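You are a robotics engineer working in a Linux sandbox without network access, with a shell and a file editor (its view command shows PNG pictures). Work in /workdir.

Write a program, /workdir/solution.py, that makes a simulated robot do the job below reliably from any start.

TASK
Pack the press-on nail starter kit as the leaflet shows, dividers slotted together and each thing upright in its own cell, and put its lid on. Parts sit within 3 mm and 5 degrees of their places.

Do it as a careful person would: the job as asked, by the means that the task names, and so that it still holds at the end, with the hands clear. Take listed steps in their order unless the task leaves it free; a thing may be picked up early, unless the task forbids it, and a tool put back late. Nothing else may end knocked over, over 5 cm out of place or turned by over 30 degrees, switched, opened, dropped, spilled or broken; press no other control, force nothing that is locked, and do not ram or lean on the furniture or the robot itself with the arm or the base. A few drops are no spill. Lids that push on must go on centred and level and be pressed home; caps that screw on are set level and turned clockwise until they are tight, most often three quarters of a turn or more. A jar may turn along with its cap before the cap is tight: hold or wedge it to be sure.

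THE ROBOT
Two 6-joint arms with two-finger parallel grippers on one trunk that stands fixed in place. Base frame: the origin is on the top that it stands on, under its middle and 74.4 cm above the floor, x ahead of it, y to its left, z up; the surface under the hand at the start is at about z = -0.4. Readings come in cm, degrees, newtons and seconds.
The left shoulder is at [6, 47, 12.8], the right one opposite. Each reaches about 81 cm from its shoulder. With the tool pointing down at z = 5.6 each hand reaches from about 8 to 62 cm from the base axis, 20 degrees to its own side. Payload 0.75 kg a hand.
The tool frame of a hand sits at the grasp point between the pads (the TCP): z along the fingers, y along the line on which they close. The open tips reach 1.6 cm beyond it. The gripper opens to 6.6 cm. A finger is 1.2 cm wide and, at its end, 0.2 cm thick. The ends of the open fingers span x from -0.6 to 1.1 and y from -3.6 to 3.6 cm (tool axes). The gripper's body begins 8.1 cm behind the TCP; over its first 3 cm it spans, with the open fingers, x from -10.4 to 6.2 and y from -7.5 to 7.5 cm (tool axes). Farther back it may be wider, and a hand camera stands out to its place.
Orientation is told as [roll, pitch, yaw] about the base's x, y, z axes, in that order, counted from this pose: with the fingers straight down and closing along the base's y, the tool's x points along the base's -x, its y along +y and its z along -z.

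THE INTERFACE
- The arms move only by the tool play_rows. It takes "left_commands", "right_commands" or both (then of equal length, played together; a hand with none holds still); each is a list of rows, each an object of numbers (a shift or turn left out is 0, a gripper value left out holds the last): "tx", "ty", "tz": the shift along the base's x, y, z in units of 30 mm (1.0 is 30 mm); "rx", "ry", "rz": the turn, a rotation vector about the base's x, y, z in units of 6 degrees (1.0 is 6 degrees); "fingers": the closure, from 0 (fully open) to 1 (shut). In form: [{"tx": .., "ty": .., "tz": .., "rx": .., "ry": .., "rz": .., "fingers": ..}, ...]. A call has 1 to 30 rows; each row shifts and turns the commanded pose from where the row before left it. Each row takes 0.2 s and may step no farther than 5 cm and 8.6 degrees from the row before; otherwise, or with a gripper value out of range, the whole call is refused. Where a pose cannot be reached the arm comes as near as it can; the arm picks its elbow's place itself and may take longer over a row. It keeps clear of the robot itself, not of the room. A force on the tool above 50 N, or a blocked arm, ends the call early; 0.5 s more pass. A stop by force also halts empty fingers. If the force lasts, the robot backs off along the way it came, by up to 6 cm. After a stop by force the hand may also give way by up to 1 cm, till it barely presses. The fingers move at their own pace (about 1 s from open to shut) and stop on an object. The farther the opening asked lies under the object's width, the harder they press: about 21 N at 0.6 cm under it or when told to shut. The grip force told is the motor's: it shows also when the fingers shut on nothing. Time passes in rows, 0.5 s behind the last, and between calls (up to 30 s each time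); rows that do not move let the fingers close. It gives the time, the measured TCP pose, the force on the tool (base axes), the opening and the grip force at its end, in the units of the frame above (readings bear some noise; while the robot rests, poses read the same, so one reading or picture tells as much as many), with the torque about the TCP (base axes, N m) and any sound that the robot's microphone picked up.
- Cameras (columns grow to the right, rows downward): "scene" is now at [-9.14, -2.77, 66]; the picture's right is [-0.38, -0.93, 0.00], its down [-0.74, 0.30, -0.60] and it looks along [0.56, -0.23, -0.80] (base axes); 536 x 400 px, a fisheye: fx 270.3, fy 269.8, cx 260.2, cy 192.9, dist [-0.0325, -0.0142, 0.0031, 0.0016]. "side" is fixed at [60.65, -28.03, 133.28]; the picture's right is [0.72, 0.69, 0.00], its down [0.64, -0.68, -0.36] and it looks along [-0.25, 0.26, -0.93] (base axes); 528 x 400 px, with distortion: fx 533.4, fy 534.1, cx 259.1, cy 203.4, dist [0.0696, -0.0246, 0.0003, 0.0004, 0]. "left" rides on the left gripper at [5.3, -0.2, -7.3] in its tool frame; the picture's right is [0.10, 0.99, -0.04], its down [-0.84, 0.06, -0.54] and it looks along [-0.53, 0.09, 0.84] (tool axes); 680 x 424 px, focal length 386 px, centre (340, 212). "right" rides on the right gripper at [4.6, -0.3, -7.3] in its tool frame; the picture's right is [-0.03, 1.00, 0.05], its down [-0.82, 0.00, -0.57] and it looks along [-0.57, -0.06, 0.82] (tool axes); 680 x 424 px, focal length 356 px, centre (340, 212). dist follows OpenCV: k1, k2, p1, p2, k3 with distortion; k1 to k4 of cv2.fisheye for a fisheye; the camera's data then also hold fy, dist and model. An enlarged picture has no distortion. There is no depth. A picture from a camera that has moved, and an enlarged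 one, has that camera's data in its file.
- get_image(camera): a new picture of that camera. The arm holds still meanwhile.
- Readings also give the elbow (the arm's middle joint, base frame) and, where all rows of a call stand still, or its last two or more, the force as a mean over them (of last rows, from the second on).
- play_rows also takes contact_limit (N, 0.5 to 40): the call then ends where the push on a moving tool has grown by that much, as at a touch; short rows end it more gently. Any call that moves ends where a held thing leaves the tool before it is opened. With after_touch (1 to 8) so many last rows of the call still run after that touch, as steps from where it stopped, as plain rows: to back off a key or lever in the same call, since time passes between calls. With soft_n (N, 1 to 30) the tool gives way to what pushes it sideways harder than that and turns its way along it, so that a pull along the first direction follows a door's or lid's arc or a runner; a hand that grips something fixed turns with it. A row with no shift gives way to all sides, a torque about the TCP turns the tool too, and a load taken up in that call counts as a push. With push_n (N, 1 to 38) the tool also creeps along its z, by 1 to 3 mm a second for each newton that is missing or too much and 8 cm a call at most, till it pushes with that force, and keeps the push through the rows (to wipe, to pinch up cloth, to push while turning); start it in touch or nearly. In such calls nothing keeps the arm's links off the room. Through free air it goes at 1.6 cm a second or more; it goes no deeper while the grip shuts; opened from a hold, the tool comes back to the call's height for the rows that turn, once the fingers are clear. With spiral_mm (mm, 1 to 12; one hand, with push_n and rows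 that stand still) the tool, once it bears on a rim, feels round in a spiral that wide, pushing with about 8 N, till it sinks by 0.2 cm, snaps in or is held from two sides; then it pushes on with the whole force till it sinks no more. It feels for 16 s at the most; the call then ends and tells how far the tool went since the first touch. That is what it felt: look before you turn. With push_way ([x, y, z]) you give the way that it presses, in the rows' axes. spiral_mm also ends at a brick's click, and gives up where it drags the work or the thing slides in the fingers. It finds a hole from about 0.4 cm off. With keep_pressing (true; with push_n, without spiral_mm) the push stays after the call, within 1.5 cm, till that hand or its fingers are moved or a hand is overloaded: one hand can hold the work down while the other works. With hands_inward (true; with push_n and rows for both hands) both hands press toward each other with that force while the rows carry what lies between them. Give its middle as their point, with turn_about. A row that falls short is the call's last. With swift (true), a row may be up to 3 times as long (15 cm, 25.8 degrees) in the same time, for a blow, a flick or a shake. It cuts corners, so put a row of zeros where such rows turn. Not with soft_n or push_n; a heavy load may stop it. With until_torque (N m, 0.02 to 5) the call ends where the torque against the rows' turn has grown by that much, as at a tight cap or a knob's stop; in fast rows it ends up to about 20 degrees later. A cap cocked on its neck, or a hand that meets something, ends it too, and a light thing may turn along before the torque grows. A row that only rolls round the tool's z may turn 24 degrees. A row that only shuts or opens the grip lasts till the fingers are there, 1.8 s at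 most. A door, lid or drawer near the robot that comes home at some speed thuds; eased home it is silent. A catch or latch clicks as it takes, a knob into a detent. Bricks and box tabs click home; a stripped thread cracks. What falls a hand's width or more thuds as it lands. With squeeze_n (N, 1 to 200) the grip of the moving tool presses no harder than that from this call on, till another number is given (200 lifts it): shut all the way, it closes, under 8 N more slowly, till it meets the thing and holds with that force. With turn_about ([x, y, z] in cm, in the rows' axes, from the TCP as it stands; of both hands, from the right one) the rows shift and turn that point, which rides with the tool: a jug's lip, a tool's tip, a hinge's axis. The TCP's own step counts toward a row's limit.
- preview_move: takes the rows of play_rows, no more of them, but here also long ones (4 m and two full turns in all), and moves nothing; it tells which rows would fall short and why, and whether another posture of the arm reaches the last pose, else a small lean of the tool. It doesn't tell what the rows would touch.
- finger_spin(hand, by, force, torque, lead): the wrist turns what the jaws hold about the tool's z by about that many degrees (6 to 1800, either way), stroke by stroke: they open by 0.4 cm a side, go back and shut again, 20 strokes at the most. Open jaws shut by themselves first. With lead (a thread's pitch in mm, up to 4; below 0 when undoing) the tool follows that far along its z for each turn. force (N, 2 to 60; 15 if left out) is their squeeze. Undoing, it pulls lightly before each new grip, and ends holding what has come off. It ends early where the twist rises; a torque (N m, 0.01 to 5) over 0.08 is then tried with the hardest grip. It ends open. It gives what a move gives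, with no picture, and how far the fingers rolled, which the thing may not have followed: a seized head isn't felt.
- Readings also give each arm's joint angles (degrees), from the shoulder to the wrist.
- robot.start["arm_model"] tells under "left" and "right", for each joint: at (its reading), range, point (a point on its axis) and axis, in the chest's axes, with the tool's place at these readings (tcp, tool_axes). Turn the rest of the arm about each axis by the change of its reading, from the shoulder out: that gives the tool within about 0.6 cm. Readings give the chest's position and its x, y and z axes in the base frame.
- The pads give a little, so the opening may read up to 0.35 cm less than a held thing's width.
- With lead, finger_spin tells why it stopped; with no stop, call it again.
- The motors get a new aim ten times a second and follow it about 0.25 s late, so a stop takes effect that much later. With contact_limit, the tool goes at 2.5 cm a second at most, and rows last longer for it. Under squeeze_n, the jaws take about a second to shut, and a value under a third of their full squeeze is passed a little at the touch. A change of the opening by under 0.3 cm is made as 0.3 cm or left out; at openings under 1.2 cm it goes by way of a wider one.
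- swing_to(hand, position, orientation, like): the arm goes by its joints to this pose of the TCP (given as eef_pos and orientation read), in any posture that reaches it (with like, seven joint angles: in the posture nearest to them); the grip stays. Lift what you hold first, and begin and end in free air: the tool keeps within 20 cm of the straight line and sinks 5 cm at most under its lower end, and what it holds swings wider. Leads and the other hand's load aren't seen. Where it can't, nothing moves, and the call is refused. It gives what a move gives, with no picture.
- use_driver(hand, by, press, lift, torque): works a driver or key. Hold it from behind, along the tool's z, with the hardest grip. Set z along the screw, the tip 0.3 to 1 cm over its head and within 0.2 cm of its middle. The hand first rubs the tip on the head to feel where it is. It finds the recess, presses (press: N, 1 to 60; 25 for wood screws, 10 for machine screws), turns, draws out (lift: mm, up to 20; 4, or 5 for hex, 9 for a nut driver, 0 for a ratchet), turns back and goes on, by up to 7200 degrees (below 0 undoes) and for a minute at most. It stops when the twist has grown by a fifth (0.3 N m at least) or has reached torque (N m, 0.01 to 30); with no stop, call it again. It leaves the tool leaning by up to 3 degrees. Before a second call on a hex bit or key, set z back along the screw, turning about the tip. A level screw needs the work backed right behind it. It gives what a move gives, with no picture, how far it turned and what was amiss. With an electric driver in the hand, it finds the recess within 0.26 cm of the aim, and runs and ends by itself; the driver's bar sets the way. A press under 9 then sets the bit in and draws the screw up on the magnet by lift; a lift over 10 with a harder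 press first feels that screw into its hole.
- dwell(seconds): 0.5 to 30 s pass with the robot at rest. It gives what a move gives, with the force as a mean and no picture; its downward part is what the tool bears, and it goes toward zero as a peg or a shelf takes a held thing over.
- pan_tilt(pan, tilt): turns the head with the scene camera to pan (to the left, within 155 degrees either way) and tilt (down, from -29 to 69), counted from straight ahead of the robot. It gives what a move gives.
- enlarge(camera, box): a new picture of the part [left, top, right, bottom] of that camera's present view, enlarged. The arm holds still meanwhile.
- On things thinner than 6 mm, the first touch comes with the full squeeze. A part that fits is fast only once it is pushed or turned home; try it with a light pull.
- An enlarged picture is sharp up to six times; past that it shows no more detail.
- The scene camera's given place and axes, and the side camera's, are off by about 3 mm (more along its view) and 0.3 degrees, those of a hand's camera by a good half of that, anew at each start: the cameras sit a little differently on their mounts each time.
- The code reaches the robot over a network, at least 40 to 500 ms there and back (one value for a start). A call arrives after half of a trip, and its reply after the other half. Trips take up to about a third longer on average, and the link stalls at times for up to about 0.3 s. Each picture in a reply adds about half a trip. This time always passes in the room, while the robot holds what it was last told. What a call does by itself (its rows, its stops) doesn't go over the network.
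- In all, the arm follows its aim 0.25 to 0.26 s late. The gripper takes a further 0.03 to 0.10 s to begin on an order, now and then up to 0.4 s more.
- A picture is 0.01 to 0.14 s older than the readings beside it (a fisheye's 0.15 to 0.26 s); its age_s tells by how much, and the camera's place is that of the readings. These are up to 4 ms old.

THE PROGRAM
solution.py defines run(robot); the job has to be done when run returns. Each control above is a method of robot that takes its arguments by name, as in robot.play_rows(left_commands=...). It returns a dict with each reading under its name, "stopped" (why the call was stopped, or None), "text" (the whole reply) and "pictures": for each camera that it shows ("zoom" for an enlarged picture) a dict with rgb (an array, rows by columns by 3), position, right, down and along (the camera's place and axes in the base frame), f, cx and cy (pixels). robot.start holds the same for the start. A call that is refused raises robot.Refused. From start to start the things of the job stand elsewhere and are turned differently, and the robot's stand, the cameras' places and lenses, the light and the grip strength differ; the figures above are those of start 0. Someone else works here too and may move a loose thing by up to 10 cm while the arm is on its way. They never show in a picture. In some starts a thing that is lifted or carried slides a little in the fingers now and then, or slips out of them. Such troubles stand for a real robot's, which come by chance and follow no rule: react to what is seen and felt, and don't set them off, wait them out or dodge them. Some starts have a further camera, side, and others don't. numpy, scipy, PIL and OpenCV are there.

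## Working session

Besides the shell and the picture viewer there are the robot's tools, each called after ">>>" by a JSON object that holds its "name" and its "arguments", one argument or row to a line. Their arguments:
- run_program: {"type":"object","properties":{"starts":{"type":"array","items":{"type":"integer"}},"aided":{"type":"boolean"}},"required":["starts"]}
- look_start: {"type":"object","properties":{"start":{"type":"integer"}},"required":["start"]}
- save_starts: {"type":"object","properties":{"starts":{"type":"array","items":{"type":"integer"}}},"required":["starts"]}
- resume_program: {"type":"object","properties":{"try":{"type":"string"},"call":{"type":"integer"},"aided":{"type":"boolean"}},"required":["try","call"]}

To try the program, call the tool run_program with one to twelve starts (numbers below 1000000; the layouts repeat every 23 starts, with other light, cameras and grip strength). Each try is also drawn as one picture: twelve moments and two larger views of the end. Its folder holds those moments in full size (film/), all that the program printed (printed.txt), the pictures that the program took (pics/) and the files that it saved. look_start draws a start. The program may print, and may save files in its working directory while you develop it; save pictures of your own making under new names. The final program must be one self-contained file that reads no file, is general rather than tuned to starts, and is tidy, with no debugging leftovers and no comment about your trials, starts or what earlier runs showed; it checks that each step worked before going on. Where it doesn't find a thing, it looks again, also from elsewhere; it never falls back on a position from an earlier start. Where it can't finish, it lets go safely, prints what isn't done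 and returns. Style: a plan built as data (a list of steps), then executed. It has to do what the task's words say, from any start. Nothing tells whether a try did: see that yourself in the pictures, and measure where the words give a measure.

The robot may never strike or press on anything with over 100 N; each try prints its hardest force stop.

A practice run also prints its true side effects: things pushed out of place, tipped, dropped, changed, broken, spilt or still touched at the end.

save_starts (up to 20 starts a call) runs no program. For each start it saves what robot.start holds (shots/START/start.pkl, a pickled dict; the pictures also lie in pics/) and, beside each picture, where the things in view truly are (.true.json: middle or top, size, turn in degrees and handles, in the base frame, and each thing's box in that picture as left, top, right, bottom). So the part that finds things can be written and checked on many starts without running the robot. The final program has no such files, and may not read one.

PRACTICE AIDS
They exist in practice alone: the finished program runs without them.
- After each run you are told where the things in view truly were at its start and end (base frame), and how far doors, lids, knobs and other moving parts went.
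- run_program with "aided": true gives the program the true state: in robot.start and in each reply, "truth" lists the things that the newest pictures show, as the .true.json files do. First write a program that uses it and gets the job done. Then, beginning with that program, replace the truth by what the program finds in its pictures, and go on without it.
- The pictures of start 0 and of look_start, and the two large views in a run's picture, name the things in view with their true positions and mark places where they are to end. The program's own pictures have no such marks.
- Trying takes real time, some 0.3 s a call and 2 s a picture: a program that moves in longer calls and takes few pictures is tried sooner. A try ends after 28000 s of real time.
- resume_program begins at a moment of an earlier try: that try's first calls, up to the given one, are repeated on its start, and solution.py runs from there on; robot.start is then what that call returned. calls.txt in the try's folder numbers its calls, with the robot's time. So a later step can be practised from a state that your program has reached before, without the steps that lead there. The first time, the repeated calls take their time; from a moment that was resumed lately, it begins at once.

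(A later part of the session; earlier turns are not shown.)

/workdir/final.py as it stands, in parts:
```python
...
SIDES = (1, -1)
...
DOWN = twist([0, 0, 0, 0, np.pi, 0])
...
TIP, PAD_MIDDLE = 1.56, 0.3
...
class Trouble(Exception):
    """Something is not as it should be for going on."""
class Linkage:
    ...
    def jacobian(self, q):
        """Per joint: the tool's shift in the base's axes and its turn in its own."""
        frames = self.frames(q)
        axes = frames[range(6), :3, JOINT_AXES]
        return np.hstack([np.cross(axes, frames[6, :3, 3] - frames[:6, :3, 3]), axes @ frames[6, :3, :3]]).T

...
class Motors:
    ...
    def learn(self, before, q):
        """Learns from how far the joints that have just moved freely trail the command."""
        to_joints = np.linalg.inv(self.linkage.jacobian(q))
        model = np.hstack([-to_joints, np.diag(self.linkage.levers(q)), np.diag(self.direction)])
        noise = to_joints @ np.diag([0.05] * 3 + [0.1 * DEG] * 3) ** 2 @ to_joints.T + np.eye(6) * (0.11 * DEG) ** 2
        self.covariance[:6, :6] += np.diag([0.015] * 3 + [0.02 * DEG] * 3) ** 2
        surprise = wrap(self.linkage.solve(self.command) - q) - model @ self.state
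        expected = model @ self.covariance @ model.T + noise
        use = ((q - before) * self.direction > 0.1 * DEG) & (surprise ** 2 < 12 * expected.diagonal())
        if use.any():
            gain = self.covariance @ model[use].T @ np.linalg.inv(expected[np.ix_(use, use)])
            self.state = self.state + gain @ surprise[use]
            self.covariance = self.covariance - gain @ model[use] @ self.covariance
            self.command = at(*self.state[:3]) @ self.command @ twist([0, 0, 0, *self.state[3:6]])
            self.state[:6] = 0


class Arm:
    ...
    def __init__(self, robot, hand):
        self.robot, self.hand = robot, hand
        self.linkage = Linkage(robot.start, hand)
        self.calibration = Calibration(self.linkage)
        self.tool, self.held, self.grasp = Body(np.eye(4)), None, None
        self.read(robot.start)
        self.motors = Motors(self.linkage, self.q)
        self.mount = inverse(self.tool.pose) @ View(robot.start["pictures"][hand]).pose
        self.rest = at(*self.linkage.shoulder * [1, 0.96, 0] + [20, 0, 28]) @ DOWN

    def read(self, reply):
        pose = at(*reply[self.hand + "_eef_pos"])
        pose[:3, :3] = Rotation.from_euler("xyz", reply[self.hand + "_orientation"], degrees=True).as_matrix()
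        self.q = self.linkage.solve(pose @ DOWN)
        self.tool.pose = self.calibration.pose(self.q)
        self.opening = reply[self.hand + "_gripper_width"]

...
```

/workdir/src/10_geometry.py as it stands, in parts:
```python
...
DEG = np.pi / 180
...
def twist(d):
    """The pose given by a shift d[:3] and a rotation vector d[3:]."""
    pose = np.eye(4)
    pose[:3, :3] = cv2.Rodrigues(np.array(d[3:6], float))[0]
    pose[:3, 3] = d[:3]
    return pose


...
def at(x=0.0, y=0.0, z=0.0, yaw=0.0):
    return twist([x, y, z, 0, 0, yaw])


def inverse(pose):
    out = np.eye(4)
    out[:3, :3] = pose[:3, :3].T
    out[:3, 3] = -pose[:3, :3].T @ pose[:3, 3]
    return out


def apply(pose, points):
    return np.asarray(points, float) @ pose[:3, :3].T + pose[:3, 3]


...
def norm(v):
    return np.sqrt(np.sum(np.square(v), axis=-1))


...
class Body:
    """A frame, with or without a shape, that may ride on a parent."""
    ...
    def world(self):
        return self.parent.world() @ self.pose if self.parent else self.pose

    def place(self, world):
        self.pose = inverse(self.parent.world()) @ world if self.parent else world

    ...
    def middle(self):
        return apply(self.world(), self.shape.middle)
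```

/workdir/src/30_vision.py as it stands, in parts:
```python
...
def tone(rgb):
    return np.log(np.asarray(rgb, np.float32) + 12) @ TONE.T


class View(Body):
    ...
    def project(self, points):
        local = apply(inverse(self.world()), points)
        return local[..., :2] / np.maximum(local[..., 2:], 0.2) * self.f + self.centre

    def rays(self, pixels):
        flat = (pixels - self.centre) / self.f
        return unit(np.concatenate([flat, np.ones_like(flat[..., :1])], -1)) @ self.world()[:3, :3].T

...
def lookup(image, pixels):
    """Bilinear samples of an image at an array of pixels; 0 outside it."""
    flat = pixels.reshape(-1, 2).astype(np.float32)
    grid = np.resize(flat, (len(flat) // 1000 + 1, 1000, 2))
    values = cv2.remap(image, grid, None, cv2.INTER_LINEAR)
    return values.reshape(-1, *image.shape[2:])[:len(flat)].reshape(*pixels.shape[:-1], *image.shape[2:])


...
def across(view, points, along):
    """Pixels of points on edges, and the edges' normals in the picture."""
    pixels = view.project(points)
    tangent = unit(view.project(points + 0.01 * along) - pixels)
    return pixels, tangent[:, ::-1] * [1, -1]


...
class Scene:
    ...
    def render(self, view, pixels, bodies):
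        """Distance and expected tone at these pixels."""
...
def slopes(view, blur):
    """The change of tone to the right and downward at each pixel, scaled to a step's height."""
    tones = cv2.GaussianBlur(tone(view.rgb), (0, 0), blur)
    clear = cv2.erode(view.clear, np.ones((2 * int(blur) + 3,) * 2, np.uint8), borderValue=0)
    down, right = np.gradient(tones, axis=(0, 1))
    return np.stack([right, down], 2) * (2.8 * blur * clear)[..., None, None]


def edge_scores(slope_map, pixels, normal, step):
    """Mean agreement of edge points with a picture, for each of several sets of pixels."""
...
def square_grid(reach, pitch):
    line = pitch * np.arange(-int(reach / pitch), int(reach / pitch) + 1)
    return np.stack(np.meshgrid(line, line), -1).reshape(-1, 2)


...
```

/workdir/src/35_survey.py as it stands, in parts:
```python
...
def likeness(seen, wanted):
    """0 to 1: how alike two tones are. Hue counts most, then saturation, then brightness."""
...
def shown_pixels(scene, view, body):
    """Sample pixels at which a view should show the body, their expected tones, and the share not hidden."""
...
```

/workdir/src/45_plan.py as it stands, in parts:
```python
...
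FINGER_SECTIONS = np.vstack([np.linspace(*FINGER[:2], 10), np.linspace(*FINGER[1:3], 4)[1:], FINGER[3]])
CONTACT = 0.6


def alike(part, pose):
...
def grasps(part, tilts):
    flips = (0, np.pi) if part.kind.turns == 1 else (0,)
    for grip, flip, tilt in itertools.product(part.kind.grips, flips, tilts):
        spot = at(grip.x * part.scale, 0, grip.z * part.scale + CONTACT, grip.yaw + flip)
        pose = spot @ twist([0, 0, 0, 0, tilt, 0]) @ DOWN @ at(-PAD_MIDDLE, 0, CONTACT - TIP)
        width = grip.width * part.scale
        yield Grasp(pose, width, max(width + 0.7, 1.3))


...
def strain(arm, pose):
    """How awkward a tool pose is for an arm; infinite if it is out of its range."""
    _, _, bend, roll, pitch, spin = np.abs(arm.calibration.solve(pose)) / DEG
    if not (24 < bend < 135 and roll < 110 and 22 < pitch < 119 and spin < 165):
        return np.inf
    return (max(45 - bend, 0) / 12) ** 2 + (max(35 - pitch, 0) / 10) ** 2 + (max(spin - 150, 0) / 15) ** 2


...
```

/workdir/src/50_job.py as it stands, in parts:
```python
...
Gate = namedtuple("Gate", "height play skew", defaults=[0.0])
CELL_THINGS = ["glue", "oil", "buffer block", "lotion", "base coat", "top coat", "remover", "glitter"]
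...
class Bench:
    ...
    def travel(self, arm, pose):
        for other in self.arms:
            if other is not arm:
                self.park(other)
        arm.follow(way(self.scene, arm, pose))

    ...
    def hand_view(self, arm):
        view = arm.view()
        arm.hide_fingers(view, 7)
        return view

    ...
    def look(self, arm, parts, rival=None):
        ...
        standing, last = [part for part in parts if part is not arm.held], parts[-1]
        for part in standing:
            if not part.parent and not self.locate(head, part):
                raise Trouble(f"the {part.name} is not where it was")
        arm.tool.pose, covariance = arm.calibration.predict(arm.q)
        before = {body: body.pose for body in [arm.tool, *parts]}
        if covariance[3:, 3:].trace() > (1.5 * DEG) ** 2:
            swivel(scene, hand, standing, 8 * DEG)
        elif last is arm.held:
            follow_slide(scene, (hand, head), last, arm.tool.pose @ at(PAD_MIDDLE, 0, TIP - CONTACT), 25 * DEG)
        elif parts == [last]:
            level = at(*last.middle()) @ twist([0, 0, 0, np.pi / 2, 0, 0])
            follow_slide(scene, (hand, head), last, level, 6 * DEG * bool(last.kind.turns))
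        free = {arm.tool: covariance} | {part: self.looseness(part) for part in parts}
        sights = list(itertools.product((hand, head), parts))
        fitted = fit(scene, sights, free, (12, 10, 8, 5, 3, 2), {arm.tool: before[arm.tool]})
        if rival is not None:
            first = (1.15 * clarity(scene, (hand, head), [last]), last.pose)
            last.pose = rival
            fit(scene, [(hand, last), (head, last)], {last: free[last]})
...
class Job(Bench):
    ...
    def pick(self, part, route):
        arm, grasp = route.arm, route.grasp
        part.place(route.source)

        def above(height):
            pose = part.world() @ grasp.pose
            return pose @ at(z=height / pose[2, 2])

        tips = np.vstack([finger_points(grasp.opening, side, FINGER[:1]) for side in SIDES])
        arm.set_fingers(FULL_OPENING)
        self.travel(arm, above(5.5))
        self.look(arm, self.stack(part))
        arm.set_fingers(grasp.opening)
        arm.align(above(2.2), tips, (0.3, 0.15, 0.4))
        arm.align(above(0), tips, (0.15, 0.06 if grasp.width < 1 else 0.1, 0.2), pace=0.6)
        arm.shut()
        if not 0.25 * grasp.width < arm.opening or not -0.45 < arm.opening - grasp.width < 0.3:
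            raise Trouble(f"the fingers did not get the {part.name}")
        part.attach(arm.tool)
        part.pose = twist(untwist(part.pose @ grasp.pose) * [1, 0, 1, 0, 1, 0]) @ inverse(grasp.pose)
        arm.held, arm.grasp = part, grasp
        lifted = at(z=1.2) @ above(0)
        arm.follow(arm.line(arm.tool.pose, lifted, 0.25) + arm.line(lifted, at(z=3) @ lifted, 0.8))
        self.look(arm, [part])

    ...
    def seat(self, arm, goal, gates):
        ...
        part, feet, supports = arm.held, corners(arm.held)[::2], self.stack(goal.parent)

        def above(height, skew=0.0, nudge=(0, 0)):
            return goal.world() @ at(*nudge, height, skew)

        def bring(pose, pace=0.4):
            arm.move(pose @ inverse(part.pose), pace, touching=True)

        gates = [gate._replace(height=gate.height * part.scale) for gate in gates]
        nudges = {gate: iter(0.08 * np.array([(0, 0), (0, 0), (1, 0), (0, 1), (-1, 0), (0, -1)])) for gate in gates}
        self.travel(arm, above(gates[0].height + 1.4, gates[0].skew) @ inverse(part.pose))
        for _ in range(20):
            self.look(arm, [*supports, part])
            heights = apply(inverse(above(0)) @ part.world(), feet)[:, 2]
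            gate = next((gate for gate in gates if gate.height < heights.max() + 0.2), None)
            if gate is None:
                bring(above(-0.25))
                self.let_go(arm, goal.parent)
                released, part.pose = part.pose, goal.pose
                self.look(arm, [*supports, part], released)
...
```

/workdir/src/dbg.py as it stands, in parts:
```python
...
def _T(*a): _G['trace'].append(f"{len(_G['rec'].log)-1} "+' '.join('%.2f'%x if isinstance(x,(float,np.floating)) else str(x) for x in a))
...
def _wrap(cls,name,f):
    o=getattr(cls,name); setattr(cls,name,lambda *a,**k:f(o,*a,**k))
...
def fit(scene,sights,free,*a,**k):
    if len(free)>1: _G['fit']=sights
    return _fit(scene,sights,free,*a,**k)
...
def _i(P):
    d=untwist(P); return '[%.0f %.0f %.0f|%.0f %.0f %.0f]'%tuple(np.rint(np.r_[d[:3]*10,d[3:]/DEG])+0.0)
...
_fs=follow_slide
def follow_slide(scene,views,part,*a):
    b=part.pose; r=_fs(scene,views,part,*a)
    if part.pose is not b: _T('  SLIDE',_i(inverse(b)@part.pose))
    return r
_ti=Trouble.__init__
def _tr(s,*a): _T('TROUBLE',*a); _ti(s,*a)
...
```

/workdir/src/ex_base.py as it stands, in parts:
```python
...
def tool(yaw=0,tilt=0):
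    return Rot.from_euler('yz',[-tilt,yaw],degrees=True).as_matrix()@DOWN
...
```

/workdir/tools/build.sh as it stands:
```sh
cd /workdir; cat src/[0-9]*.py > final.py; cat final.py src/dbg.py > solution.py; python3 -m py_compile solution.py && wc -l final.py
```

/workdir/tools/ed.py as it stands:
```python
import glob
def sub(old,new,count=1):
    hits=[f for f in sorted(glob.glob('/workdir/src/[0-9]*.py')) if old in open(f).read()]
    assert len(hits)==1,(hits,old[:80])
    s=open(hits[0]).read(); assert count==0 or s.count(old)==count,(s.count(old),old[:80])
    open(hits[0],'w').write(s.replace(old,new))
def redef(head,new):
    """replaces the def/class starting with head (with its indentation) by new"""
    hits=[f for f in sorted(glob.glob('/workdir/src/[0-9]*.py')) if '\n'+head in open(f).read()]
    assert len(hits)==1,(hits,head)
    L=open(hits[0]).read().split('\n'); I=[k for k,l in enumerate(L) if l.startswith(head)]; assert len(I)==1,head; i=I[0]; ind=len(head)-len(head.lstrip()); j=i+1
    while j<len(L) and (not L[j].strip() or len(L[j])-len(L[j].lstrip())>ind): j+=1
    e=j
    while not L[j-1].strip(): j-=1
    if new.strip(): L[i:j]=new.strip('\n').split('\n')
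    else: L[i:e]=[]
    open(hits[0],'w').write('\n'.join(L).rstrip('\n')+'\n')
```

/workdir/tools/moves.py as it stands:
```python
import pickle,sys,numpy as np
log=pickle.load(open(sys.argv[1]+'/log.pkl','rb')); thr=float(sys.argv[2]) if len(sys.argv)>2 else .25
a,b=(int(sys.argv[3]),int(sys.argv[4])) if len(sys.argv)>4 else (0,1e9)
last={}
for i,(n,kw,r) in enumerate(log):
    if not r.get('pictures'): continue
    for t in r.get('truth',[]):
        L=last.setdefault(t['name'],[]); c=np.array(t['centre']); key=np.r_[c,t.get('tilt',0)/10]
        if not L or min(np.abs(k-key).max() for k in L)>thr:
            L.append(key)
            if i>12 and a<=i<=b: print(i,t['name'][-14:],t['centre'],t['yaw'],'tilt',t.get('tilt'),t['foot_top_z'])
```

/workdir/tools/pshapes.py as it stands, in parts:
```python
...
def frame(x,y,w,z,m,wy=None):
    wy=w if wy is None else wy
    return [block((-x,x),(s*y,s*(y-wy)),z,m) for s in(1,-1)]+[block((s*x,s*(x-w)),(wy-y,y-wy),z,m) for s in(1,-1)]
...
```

View /workdir/pics/m.png

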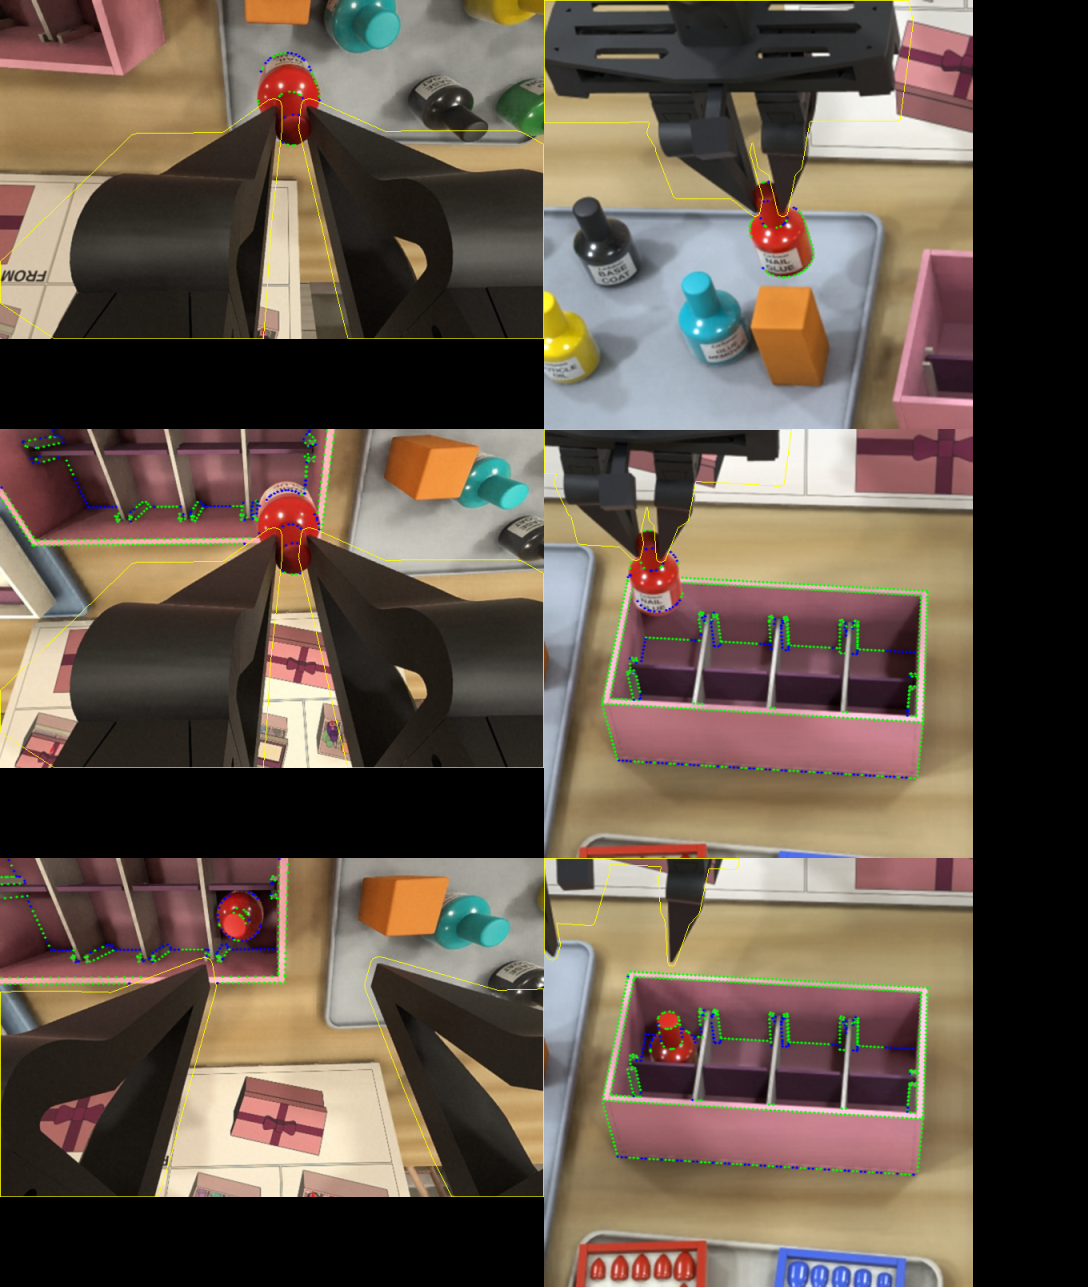

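```bash
cd /workdir && grep -n "STEP glue" runs/013_start3/trace.txt | head -2; awk '/STEP glue/{f=1} f' runs/013_start3/trace.txt | head -50; python3 tools/moves.py runs/013_start3 0.3 | tail -30
```

```text
56:197 STEP glue
81:300 STEP glue
197 STEP glue
197 pick left 0.46 tilt 0 (42 13 yaw -0 bend 67) (33 4 yaw -5 bend 63)
200  look  glu 50/60 p34 
205   grip 1.17
208  look  glu 30/50 
211   SLIDE [6 0 2|0 -19 0]
211  look  box 50/65 p49 glu[11 0 -1|0 -20 0] 55/34 rel[-1.9 8.8 73.7|20.3 -0.1 -0.0]
215   SLIDE [8 0 0|0 -22 0]
215  look  box 42/63 p48 glu[12 0 2|0 -23 0] 19/14 rel[-0.6 8.3 48.0|22.5 0.1 0.0]
226   align 11 [-9 5 -6|0 0 1]
229   SLIDE [-9 0 -5|0 13 0]
229  look [0 1 1|0 0 0] box[-6 -6 -1|0 0 0] 52/69 p55 glu[-8 0 8|0 12 0] 28/2 rel[0.4 -10.8 17.0|-11.9 -0.7 0.1]
237  look [-1 -1 -1|0 0 0] box 54/68 p54 glu 24/7 rel[1.0 1.5 12.0|1.6 -1.0 -0.0]
243   align 6 [0 0 3|0 0 0]
246  look  box 55/69 p54 glu 21/7 rel[0.7 0.8 13.0|0.3 -1.0 -0.0]
252   align 6 [0 -1 3|0 0 0]
255  look  box 55/68 p54 glu 20/8 rel[0.8 0.9 13.0|0.4 -0.9 -0.0]
263   align 8 [1 -1 4|0 0 0]
266  look  box 55/69 p54 glu 20/11 rel[1.2 1.1 13.0|0.8 -1.4 -0.0]
273   align 7 [1 -1 4|0 0 0]
276  look  box 55/69 p53 glu 20/11 rel[1.0 0.9 13.1|0.3 -1.1 -0.0]
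286   align 10 [1 -1 4|-1 0 0]
289  look  box[2 0 0|0 0 0] 56/69 p54 glu 20/12 rel[1.2 1.1 13.4|0.3 -1.2 -0.0]
289 TROUBLE the glue does not go in
300 STOCK missing [] moved [('glue', [25.7, 45.0, 23.6], 0.8)] glu[-392 -105 217|32 5 0]p0
300 STEP glue
303  look  box 49/63 glu 37/- rel[-0.5 3.7 61.9|0.8 -0.3 -0.0]
314   align 11 [0 1 -8|1 0 0]
317  look  box 50/66 glu 33/- rel[0.6 0.6 42.1|0.9 -0.7 -0.0]
328   align 11 [-1 1 -7|1 0 0]
331  look  box[-1 2 0|0 0 -1] 60/63 glu 33/- rel[0.4 1.7 16.3|1.7 -0.1 -0.0]
342   align 11 [0 -1 -5|0 0 0]
345  look  box 40/37 glu[0 0 0|0 -2 0] 33/- rel[3.1 3.3 -0.6|-0.4 -1.6 0.0]
346   letgo
351  look  box[-1 5 0|0 0 -1] 58/67 glu[2 -3 0|0 0 0] 6/- rel[-0.6 -3.5 -0.0|0.0 -0.0 -0.0]
351 STEP glue
351 pick left 0.56 tilt 0 (33 5 yaw 80 bend 66) (34 5 yaw -10 bend 63)
355  look  box 62/71 p55 glu[-4 0 0|0 0 0] 6/5 rel[3.9 -3.8 -0.0|0.0 0.0 -0.0]
370   align 11 [1 -2 -12|1 1 0]
372   grip 0.00
372 TROUBLE the fingers did not get the glue
386 STOCK missing [] moved [] glu[4 -5 0|0 0 0]p0
386 STEP glue
386 pick left 0.46 tilt 0 (33 4 yaw -10 bend 62) (34 5 yaw -10 bend 62)
389  look  box 52/70 p52 glu[0 -2 0|0 0 0] 9/18 rel[6.0 -4.9 -0.1|0.1 0.1 0.0]
395   grip 0.00
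395 TROUBLE the fingers did not get the glue
408 STOCK missing [] moved [('glue', [33.3, 3.7, 2.4], 1.0)] glu[7 -6 0|0 0 0]p0
408 STEP glue
408 pick left 0.46 tilt 0 (34 4 yaw 4 bend 60) (34 4 yaw -11 bend 60)
177 short divider [30.2, -1.3, 1.5] 175.0 tilt 0 [0.0, 3.0]
177 short divider [30.6, 2.9, 3.9] -6.0 tilt 0 [2.3, 5.4]
181 short divider [30.5, 3.0, 2.3] -6.0 tilt 1 [0.7, 3.8]
187 short divider [30.8, 2.8, 1.5] -5.0 tilt 0 [0.0, 3.0]
207 ni glue bottle [41.5, 13.3, 6.9] -94.0 tilt 0 [4.3, 9.4]
210 ni glue bottle [33.2, 5.0, 9.6] -99.0 tilt 0 [7.1, 12.2]
214 ni glue bottle [33.1, 4.8, 7.2] -99.0 tilt 20 [4.3, 10.1]
228 tarter kit box [29.7, -0.8, 2.7] -95.0 tilt 0 [-0.3, 5.8]
228 long divider [29.7, -0.8, 1.5] -95.0 tilt 1 [0.0, 3.0]
228 short divider [29.4, -5.1, 1.5] 175.0 tilt 0 [0.0, 3.0]
228 short divider [29.7, -0.7, 1.5] 175.0 tilt 0 [0.0, 3.0]
228 short divider [30.1, 3.5, 1.5] -5.0 tilt 0 [0.0, 3.0]
228 ni glue bottle [32.3, 5.5, 4.7] -98.0 tilt 43 [1.8, 7.6]
236 ni glue bottle [32.9, 5.3, 4.3] -99.0 tilt 31 [1.4, 7.3]
288 short divider [29.6, -1.0, 1.5] 173.0 tilt 0 [0.0, 3.0]
293 ni glue bottle [25.5, 45.4, 24.4] -95.0 tilt 1 [21.8, 27.0]
302 ni glue bottle [32.7, 5.0, 9.2] 124.0 tilt 32 [6.2, 12.1]
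316 ni glue bottle [32.5, 5.0, 7.2] 124.0 tilt 31 [4.3, 10.1]
330 short divider [30.5, 3.4, 1.5] -8.0 tilt 0 [0.0, 3.0]
344 tarter kit box [30.1, -0.8, 2.7] -99.0 tilt 0 [-0.3, 5.8]
344 short divider [30.1, -0.8, 1.5] 171.0 tilt 0 [0.0, 3.0]
344 short divider [30.8, 3.4, 1.5] -9.0 tilt 0 [0.0, 3.0]
344 ni glue bottle [33.0, 4.8, 2.8] 121.0 tilt 30 [-0.1, 5.8]
350 ni glue bottle [34.1, 5.5, 2.6] 124.0 tilt 0 [0.0, 5.2]
379 short divider [31.2, 3.2, 1.5] -10.0 tilt 0 [0.0, 3.0]
379 ni glue bottle [34.2, 5.1, 2.6] 124.0 tilt 0 [0.0, 5.2]
401 short divider [31.5, 2.9, 1.5] -11.0 tilt 0 [0.0, 3.0]
401 ni glue bottle [34.6, 4.1, 2.6] 124.0 tilt 0 [0.0, 5.2]
426 short divider [30.9, -1.3, 1.5] 168.0 tilt 0 [0.0, 3.0]
449 short divider [31.8, 2.9, 1.5] -12.0 tilt 0 [0.0, 3.0]
```

```bash
cd /workdir/tools && cat > e1.py <<'EOF'
from ed import *
sub("to_joints = np.linalg.inv(self.linkage.jacobian(q))","to_joints = np.linalg.pinv(self.linkage.jacobian(q))")
redef("def follow_slide(",'''
def slides(part, frame, angle):
    """Turns about a frame's y axis with the poses that they give a part, and shifts in its x-z plane."""
    pitches = np.unique(square_grid(angle, 0.16 / part.shape.radius))
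    poses = [frame @ twist([0, 0, 0, 0, pitch, 0]) @ inverse(frame) @ part.world() for pitch in pitches]
    return pitches, poses, np.insert(square_grid(1.8, 0.15), 1, 0, axis=1) @ frame[:3, :3].T


def follow_slide(scene, views, part, frame, angle):
    """Lets a part slide in a frame if its edges in the views clearly ask for it."""
    pitches, poses, shifts = slides(part, frame, angle)
    scores = np.zeros((len(poses), len(shifts)))
    for view in views:
        edges = scene.edges(view, part, 4 + part.shape.radius / 2)
        slope_map = slopes(view, 0.06 * view.f / norm(part.middle() - view.world()[:3, 3]))
        for k, pose in enumerate(poses if len(edges.local) else []):
            points = apply(pose, edges.local)
            normal = across(view, points, edges.along @ pose[:3, :3].T)[1]
            scores[k] += edge_scores(slope_map, view.project(points + shifts[:, None]), normal, edges.step) * len(points)
    k, j = np.unravel_index(scores.argmax(), scores.shape)
    if scores[k, j] > 3 + 1.1 * scores[np.abs(pitches) * part.shape.radius < 0.25][:, norm(shifts) < 0.25].max():
        part.place(at(*shifts[j]) @ poses[k])


class Imprint:
    """How a bottle looks when it has just been gripped. Its label would mislead the edge fit."""

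    def __init__(self, scene, view, part):
        pixels = shown_pixels(scene, view, part)[0][::2]
        points = view.world()[:3, 3] + view.rays(pixels) * scene.render(view, pixels, [part])[0][:, None]
        self.part, self.points, self.tones = part, apply(inverse(part.world()), points), tone(lookup(view.rgb, pixels))

    def follow(self, view, frame):
        """Lets the bottle slide in a frame to where it looks clearly more as it did."""
        pitches, poses, shifts = slides(self.part, frame, 40 * DEG)
        tones = tone(view.rgb)
        scores = np.array([likeness(lookup(tones, view.project(apply(pose, self.points) + shifts[:, None])),
                                    self.tones).mean(1) for pose in poses])
        change = np.hypot(1.5 * pitches[:, None], norm(shifts))
        self.debug = (scores[change == 0][0], scores.max())
        scores *= 1 - 0.05 * (change > 0) - 0.08 * change
        k, j = np.unravel_index(scores.argmax(), scores.shape)
        self.part.place(at(*shifts[j]) @ poses[k])
''')
sub('''        elif last is arm.held:
            follow_slide(scene, (hand, head), last, arm.tool.pose @ at(PAD_MIDDLE, 0, TIP - CONTACT), 25 * DEG)
        elif parts == [last]:
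''','''        elif last is arm.held and not last.kind.turns:
            arm.imprint.follow(hand, arm.tool.pose @ PADS)
            parts = standing
        elif last is arm.held:
            follow_slide(scene, (hand, head), last, arm.tool.pose @ PADS, 25 * DEG)
        elif parts == [last] or last.name in CELL_THINGS:
''')
sub("CONTACT = 0.6\n","CONTACT = 0.6\nPADS = at(PAD_MIDDLE, 0, TIP - CONTACT)\n")
sub("@ DOWN @ at(-PAD_MIDDLE, 0, CONTACT - TIP)","@ DOWN @ inverse(PADS)")
sub("        arm.held, arm.grasp = part, grasp\n","        arm.held, arm.grasp = part, grasp\n        arm.imprint = None if part.kind.turns else Imprint(self.scene, self.hand_view(arm), part)\n")
sub("self.tool, self.held, self.grasp = Body(np.eye(4)), None, None","self.tool = Body(np.eye(4))\n        self.held = self.grasp = self.imprint = None")
sub('''        gates = [gate._replace(height=gate.height * part.scale) for gate in gates]
''','''        def entry(side):
            return above(gates[0].height + 1.2, side * gates[0].skew) @ inverse(part.pose)

        side = min(SIDES, key=lambda side: strain(arm, entry(side)))
        self.travel(arm, entry(side))
        gates = [Gate(gate.height * part.scale, gate.play, side * gate.skew) for gate in gates]
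''')
sub('''        self.travel(arm, above(gates[0].height + 1.4, gates[0].skew) @ inverse(part.pose))
''','')
s=open('../src/dbg.py').read()
s=s.replace("_ti=Trouble.__init__","""def _im(o,s,*a):
    b=s.part.pose; o(s,*a); _T('  imprint',*map(float,getattr(s,'debug',())),_i(inverse(b)@s.part.pose) if np.abs(b-s.part.pose).max()>1e-3 else '')
_wrap(Imprint,'follow',_im)
_ti=Trouble.__init__""")
open('../src/dbg.py','w').write(s)
EOF
python3 e1.py && sh build.sh
```

```text
1675 final.py
```

>>> {"name": "run_program", "arguments": {
  "starts": [2,3,7],
  "aided": true
}}

```text
start 2: the program ran to its end; ended at 808 s after 614 calls; force stops 0; side effects: the hand isn't clear of kit short; picture: runs/014_start2/film.png
truly, at the start (base frame, cm): starter kit box middle [34.3, -2.4, 2.7], turned -77.0 degrees; long divider middle [16.8, 17.9, 1.7], turned 102.0 degrees; short divider middle [22.1, 14.6, 1.7], turned 102.0 degrees; upper tier middle [30.1, -32.3, 1.7], turned 106.0 degrees; short divider middle [24.1, 26.7, 1.7], turned -78.0 degrees; short divider middle [26.5, 15.5, 1.7], turned 102.0 degrees; bow lid middle [43.1, -26.6, 2.0], turned -86.0 degrees; mini glue bottle middle [39.3, 15.3, 2.8], turned -78.0 degrees; mini oil bottle middle [31.6, 25.3, 2.8], turned -73.0 degrees; mini buffer block middle [33.9, 13.5, 2.8], turned -84.0 degrees; mini lotion bottle middle [35.5, 33.2, 2.8], turned -78.0 degrees; base coat bottle middle [37.0, 19.7, 2.8], turned 137.0 degrees; top coat bottle middle [29.1, 31.8, 2.8], turned -78.0 degrees; mini remover bottle middle [30.2, 20.1, 2.8], turned -7.0 degrees; glitter vial middle [48.7, 28.0, 2.2], turned 113.0 degrees; nail case middle [19.6, -1.7, 1.1], turned 101.0 degrees
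truly, at the end (base frame, cm): starter kit box middle [29.6, -5.7, 2.7], turned -48.0 degrees; long divider middle [29.7, -5.6, 1.5], turned 132.0 degrees; short divider middle [32.6, -8.9, 1.5], turned 42.0 degrees; upper tier middle [30.1, -32.3, 1.7], turned 106.0 degrees; short divider middle [26.7, -2.4, 1.5], turned -138.0 degrees; short divider middle [29.7, -5.7, 1.5], turned -138.0 degrees; bow lid middle [43.1, -26.6, 2.0], turned -86.0 degrees; mini glue bottle middle [27.1, 0.6, 2.6], turned -39.0 degrees; mini oil bottle middle [30.0, -2.6, 2.6], turned -63.0 degrees; mini buffer block middle [32.9, -5.8, 2.6], turned -138.0 degrees; mini lotion bottle middle [35.8, -9.1, 2.6], turned -127.0 degrees; base coat bottle middle [24.4, -1.8, 2.8], turned 155.0 degrees; top coat bottle middle [29.1, 31.8, 2.8], turned -78.0 degrees; mini remover bottle middle [30.2, 20.1, 2.8], turned -7.0 degrees; glitter vial middle [48.7, 28.0, 2.2], turned 113.0 degrees; nail case middle [16.1, -3.5, 1.1], turned 112.0 degrees
CRASH Trouble('the fingers did not get the base coat')
wall 1111 cpu 75

start 3: the program ran to its end; ended at 379 s after 324 calls; force stops 0; side effects: kit short is still touched; picture: runs/014_start3/film.png
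truly, at the start (base frame, cm): starter kit box middle [30.6, -0.8, 2.7], turned -94.0 degrees; long divider middle [21.1, 21.7, 1.7], turned -94.0 degrees; short divider middle [25.2, 17.3, 1.7], turned -94.0 degrees; upper tier middle [36.6, -29.0, 1.7], turned 93.0 degrees; short divider middle [30.3, 28.1, 1.7], turned -94.0 degrees; short divider middle [30.3, 18.8, 1.7], turned 72.0 degrees; bow lid middle [23.9, -30.8, 2.0], turned 87.0 degrees; mini glue bottle middle [41.6, 13.4, 2.8], turned -94.0 degrees; mini oil bottle middle [37.9, 19.6, 2.8], turned 179.0 degrees; mini buffer block middle [34.2, 24.1, 2.8], turned 98.0 degrees; mini lotion bottle middle [42.7, 31.2, 2.8], turned -94.0 degrees; base coat bottle middle [51.1, 23.2, 2.2], turned 44.0 degrees; top coat bottle middle [36.4, 31.6, 2.8], turned -94.0 degrees; mini remover bottle middle [42.3, 25.3, 2.8], turned -94.0 degrees; glitter vial middle [36.5, 13.5, 2.8], turned -51.0 degrees; nail case middle [18.1, 3.0, 1.1], turned -87.0 degrees
truly, at the end (base frame, cm): starter kit box middle [23.6, -0.8, 3.9], turned -87.0 degrees; long divider middle [23.3, -0.8, 2.7], turned -87.0 degrees; short divider middle [23.5, -5.1, 2.7], turned -177.0 degrees; upper tier middle [36.6, -29.0, 1.7], turned 93.0 degrees; short divider middle [23.3, -0.8, 2.7], turned -177.0 degrees; short divider middle [27.6, 45.5, 27.0], turned 0.0 degrees; bow lid middle [23.9, -30.8, 2.0], turned 87.0 degrees; mini glue bottle middle [41.5, 13.4, 2.8], turned -94.0 degrees; mini oil bottle middle [37.8, 19.6, 2.8], turned 179.0 degrees; mini buffer block middle [34.2, 24.1, 2.8], turned 98.0 degrees; mini lotion bottle middle [42.7, 31.2, 2.8], turned -94.0 degrees; base coat bottle middle [51.1, 23.2, 2.2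], turned 44.0 degrees; top coat bottle middle [36.3, 31.6, 2.8], turned -94.0 degrees; mini remover bottle middle [42.3, 25.3, 2.8], turned -94.0 degrees; glitter vial middle [36.4, 13.5, 2.8], turned -51.0 degrees; nail case middle [16.2, 3.0, 1.1], turned -89.0 degrees
CRASH LinAlgError('Last 2 dimensions of the array must be square')
wall 620 cpu 51

start 7: the program ran to its end; ended at 591 s after 409 calls; force stops 0; side effects: kit lotion is still touched; picture: runs/014_start7/film.png
truly, at the start (base frame, cm): starter kit box middle [34.1, 4.7, 2.4], turned -93.0 degrees; long divider middle [22.9, 27.4, 1.4], turned 87.0 degrees; short divider middle [27.6, 22.7, 1.4], turned 95.0 degrees; upper tier middle [41.4, -20.9, 1.3], turned 84.0 degrees; short divider middle [31.0, 33.8, 1.4], turned -91.0 degrees; short divider middle [32.2, 22.4, 1.4], turned 84.0 degrees; bow lid middle [26.4, -21.4, 1.7], turned 88.0 degrees; mini glue bottle middle [40.8, 19.8, 2.5], turned -90.0 degrees; mini oil bottle middle [36.9, 31.5, 2.5], turned -91.0 degrees; mini buffer block middle [36.6, 19.4, 2.5], turned 89.0 degrees; mini lotion bottle middle [43.5, 37.4, 2.5], turned -91.0 degrees; base coat bottle middle [43.2, 30.6, 2.5], turned -67.0 degrees; top coat bottle middle [37.1, 37.5, 2.5], turned -91.0 degrees; mini remover bottle middle [38.2, 23.9, 2.5], turned -56.0 degrees; glitter vial middle [53.1, 27.6, 1.9], turned 72.0 degrees; nail case middle [21.4, 10.7, 0.8], turned 92.0 degrees
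truly, at the end (base frame, cm): starter kit box middle [31.4, 9.1, 2.4], turned -95.0 degrees; long divider middle [31.4, 9.1, 1.2], turned 85.0 degrees; short divider middle [31.1, 4.7, 1.2], turned -5.0 degrees; upper tier middle [41.4, -20.9, 1.3], turned 84.0 degrees; short divider middle [31.4, 9.1, 1.2], turned 175.0 degrees; short divider middle [31.8, 13.4, 1.2], turned -5.0 degrees; bow lid middle [26.4, -21.4, 1.7], turned 88.0 degrees; mini glue bottle middle [34.2, 15.3, 2.3], turned -95.0 degrees; mini oil bottle middle [33.8, 11.0, 2.3], turned -97.0 degrees; mini buffer block middle [33.5, 6.7, 2.3], turned 85.0 degrees; mini lotion bottle middle [25.8, 45.7, 25.3], turned -98.0 degrees; base coat bottle middle [43.1, 31.7, 2.5], turned -70.0 degrees; top coat bottle middle [37.4, 39.0, 2.5], turned -95.0 degrees; mini remover bottle middle [37.7, 25.4, 2.5], turned -59.0 degrees; glitter vial middle [53.1, 27.6, 1.9], turned 72.0 degrees; nail case middle [21.4, 10.7, 0.8], turned 92.0 degrees
CRASH Trouble('the box is not in sight')
wall 881 cpu 91
```

```bash
cd /workdir && awk '/STEP glue/{f=1} f' runs/014_start2/trace.txt | cut -c1-170 | head -120
```

```text
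203 STEP glue
203 pick left 0.80 tilt 0 (40 15 yaw -0 bend 76) (36 4 yaw 12 bend 56)
206  look  glu 59/63 p46 
211   grip 1.22
215   imprint 0.85 0.85 
215  look  glu  
218   imprint 0.61 0.63 
218  look  box 57/70 p56 glu 19/49 rel[0 -1 78|0 0 0]T[0 -2 78|1]
222   imprint 0.65 0.66 
222  look  box 52/69 p55 glu 15/21 rel[0 0 53|0 0 0]T[0 -1 53|0]
226   imprint 0.62 0.65 
226  look  box 48/67 p54 glu 11/27 rel[1 0 24|0 0 0]T[1 -1 24|0]
231   imprint 0.47 0.55 [-2 0 -3|0 3 0]
231  look  box 48/66 p54 glu[-1 0 3|0 3 0] 15/28 rel[2 -2 2|-3 0 0]T[1 0 0|0]
232   letgo
237  look  box 59/69 p56 glu[0 -2 0|0 0 0] 12/24 rel[2 0 0|0 0 0]T[2 0 0|0]
237 STEP oil
237 pick left 0.63 tilt 12 (32 25 yaw -0 bend 115) (37 -0 yaw -18 bend 53)
240  look  oil 57/61 p40 
245   grip 1.41
249   imprint 0.92 0.92 
249  look  oil  
252   imprint 0.51 0.53 
252  look  box 61/70 p57 oil 19/29 rel[-2 0 78|0 0 0]T[-1 -1 78|0]
256   imprint 0.56 0.57 
256  look  box 35/68 p54 oil 14/20 rel[0 0 49|0 0 0]T[0 1 50|0]
260   imprint 0.57 0.60 
260  look  box 56/67 p55 oil 14/14 rel[0 1 25|0 0 0]T[0 1 25|0]
265   imprint 0.41 0.42 
265  look  box 51/67 p56 oil 6/- rel[0 1 0|0 0 0]T[0 1 0|0]
266   letgo
271  look  box 65/68 p55 oil 22/25 rel[0 1 0|0 0 0]T[0 1 0|0]
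271 STEP buffer block
271 pick right 6.92 tilt 34 (34 13 yaw 97 bend 36) (37 -5 yaw 12 bend 82)
275  look  buf 89/85 p73 
283   grip 2.59
286  look  buf 84/88 
289  look  box 69/69 p57 buf 81/56 rel[1 1 71|-1 0 0]T[1 1 71|0]
293  look  box 69/70 p56 buf 60/30 rel[1 0 51|0 0 0]T[1 -1 51|1]
297  look  box 60/70 p58 buf 38/29 rel[-1 -1 23|0 0 0]T[0 -1 23|1]
303  look  box 59/64 buf 28/- rel[-1 2 1|1 0 0]T[-1 1 0|1]
304   letgo
309  look  box 65/70 p55 buf 53/- rel[0 1 0|0 0 0]T[1 2 0|0]
309 STEP lotion
309 pick left 3.72 tilt 34 (35 33 yaw 15 bend 129) (39 -9 yaw -63 bend 56)
313  look  lot 72/57 p36 
318   grip 1.57
322   imprint 0.78 0.78 
322  look  lot  
325   imprint 0.39 0.39 
325  look [1 1 1|0 0 0] box 83/71 p57 lot 41/- rel[-2 2 73|0 0 0]T[-2 2 73|0]
330   imprint 0.39 0.40 
330  look  box[0 1 -2|0 0 0] 83/75 p56 lot 37/- rel[2 -1 55|0 -1 0]T[2 -1 55|1]
335   imprint 0.38 0.40 
335  look  box 70/70 p57 lot 37/- rel[2 0 24|0 0 0]T[2 1 24|0]
341   imprint 0.18 0.22 [9 0 -2|0 -9 0]
341  look  box 60/72 p58 lot[2 0 3|0 -9 0] 14/- rel[10 2 -2|2 -9 0]T[1 0 0|0]
342   letgo
347   SLIDE [-5 0 0|0 0 0]
347  look  box[-2 1 0|0 0 1] 76/72 p56 lot[-5 0 0|0 0 0] 40/- rel[-5 -2 0|0 0 0]T[-5 -1 0|0]
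347 STEP lotion
347 pick right 1.20 tilt 0 (39 -8 yaw 13 bend 60) (39 -8 yaw 13 bend 61)
351  look  box 63/72 p61 lot 33/39 rel[-5 -1 0|0 0 0]T[-5 -1 0|0]
356   grip 1.60
360   imprint 0.59 0.60 
360  look  lot  
363   imprint 0.54 0.55 
363  look  box 61/72 p60 lot 28/13 rel[0 -2 69|-1 0 0]T[1 -1 68|1]
367   imprint 0.60 0.61 
367  look  box 67/73 p60 lot 35/23 rel[1 0 52|0 0 0]T[1 1 52|0]
371   imprint 0.72 0.72 
371  look  box 65/72 p60 lot 36/23 rel[1 0 22|0 0 0]T[1 1 21|0]
375   imprint 0.87 0.88 
375  look  box 70/71 p58 lot 37/35 rel[0 0 0|0 0 0]T[0 1 0|0]
376   letgo
381  look  box[3 0 0|0 0 0] 75/73 p62 lot 32/37 rel[1 0 0|0 0 0]T[0 1 0|0]
381 STEP base coat
381 pick left 0.80 tilt 0 (38 19 yaw -1 bend 89) (32 3 yaw 13 bend 62)
385  look  bas 72/79 p63 
390   grip 1.31
394   imprint 0.86 0.86 
394  look  bas  
397   imprint 0.38 0.45 [14 0 4|0 -25 0]
397  look  box 68/71 p59 bas[9 0 0|0 -25 0] 0/9 rel[1 13 79|25 0 0]T[0 0 75|0]
401   imprint 0.47 0.48 
401  look  box 55/69 p57 bas 13/20 rel[0 1 53|0 0 0]T[-1 -3 53|25]
407   imprint 0.39 0.47 [-3 0 2|0 3 0]
407  look  box[-1 -5 0|0 0 2] 60/73 p59 bas[1 0 -1|0 3 0] 18/38 rel[1 5 26|-3 0 0]T[0 4 24|30]
413   imprint 0.33 0.34 
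413  look  box[0 -3 0|0 0 2] 57/75 p62 bas 13/27 rel[0 5 5|0 -1 0]T[0 3 3|27]
416   imprint 0.38 0.40 
416  look  box[0 -3 0|0 0 1] 60/76 p63 bas 14/20 rel[0 5 12|0 0 0]T[0 3 10|27]
420   imprint 0.35 0.38 
420  look  box[0 -4 0|0 0 2] 56/76 p64 bas 11/23 rel[1 5 5|0 0 0]T[1 4 3|27]
423   imprint 0.40 0.43 
423  look  box[1 -3 0|0 0 1] 67/76 p64 bas 13/25 rel[-2 5 13|0 0 0]T[-2 3 11|27]
427   imprint 0.37 0.39 
427  look  box[0 -3 0|0 0 2] 63/77 p63 bas 11/12 rel[2 5 5|0 -1 0]T[2 3 3|27]
430   imprint 0.39 0.42 
430  look  box[0 -3 0|0 0 2] 64/76 p62 bas 10/23 rel[-2 5 12|0 1 0]T[-3 4 10|27]
434   imprint 0.37 0.39 
434  look  box[0 -3 0|0 0 2] 58/75 p60 bas 8/25 rel[0 5 5|0 -1 0]T[0 3 3|27]
437   imprint 0.42 0.45 
437  look  box[0 -2 0|0 0 1] 63/69 p54 bas 10/24 rel[-1 5 13|0 0 0]T[-2 3 11|27]
442   imprint 0.38 0.40 
442  look  box[0 -3 0|0 0 2] 58/72 p54 bas 9/25 rel[1 5 5|0 -1 0]T[0 3 3|27]
445   imprint 0.42 0.45 
445  look  box 62/71 p53 bas 10/19 rel[0 5 13|0 0 0]T[0 4 11|27]
451   imprint 0.37 0.40 
451  look  box[0 -4 0|0 0 1] 57/70 p55 bas 9/29 rel[2 5 5|0 -1 0]T[2 3 3|27]
454   imprint 0.42 0.45 
454  look  box[1 -3 0|0 0 1] 60/72 p57 bas 9/28 rel[1 5 14|0 0 0]T[0 4 12|26]
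454 TROUBLE the base coat does not go in
465 STOCK missing [] moved [('red case', [19.0, -2.1, 1.0], 1.0), ('blue case', [22.3, -10.3, 1.0], 1.0), ('base coat', [25.6, 45.0, 25.8], 0.9)] glu[2 1 0|0 0 0]p0 oil[1
465 STEP base coat
468   imprint 0.50 0.50 
468  look  box 67/74 p59 bas 9/17 rel[1 -1 74|0 0 0]T[0 -4 72|26]
473   imprint 0.49 0.50 
473  look  box 61/73 p56 bas 13/20 rel[1 3 53|0 0 0]T[1 1 51|26]
480   imprint 0.47 0.49 
```

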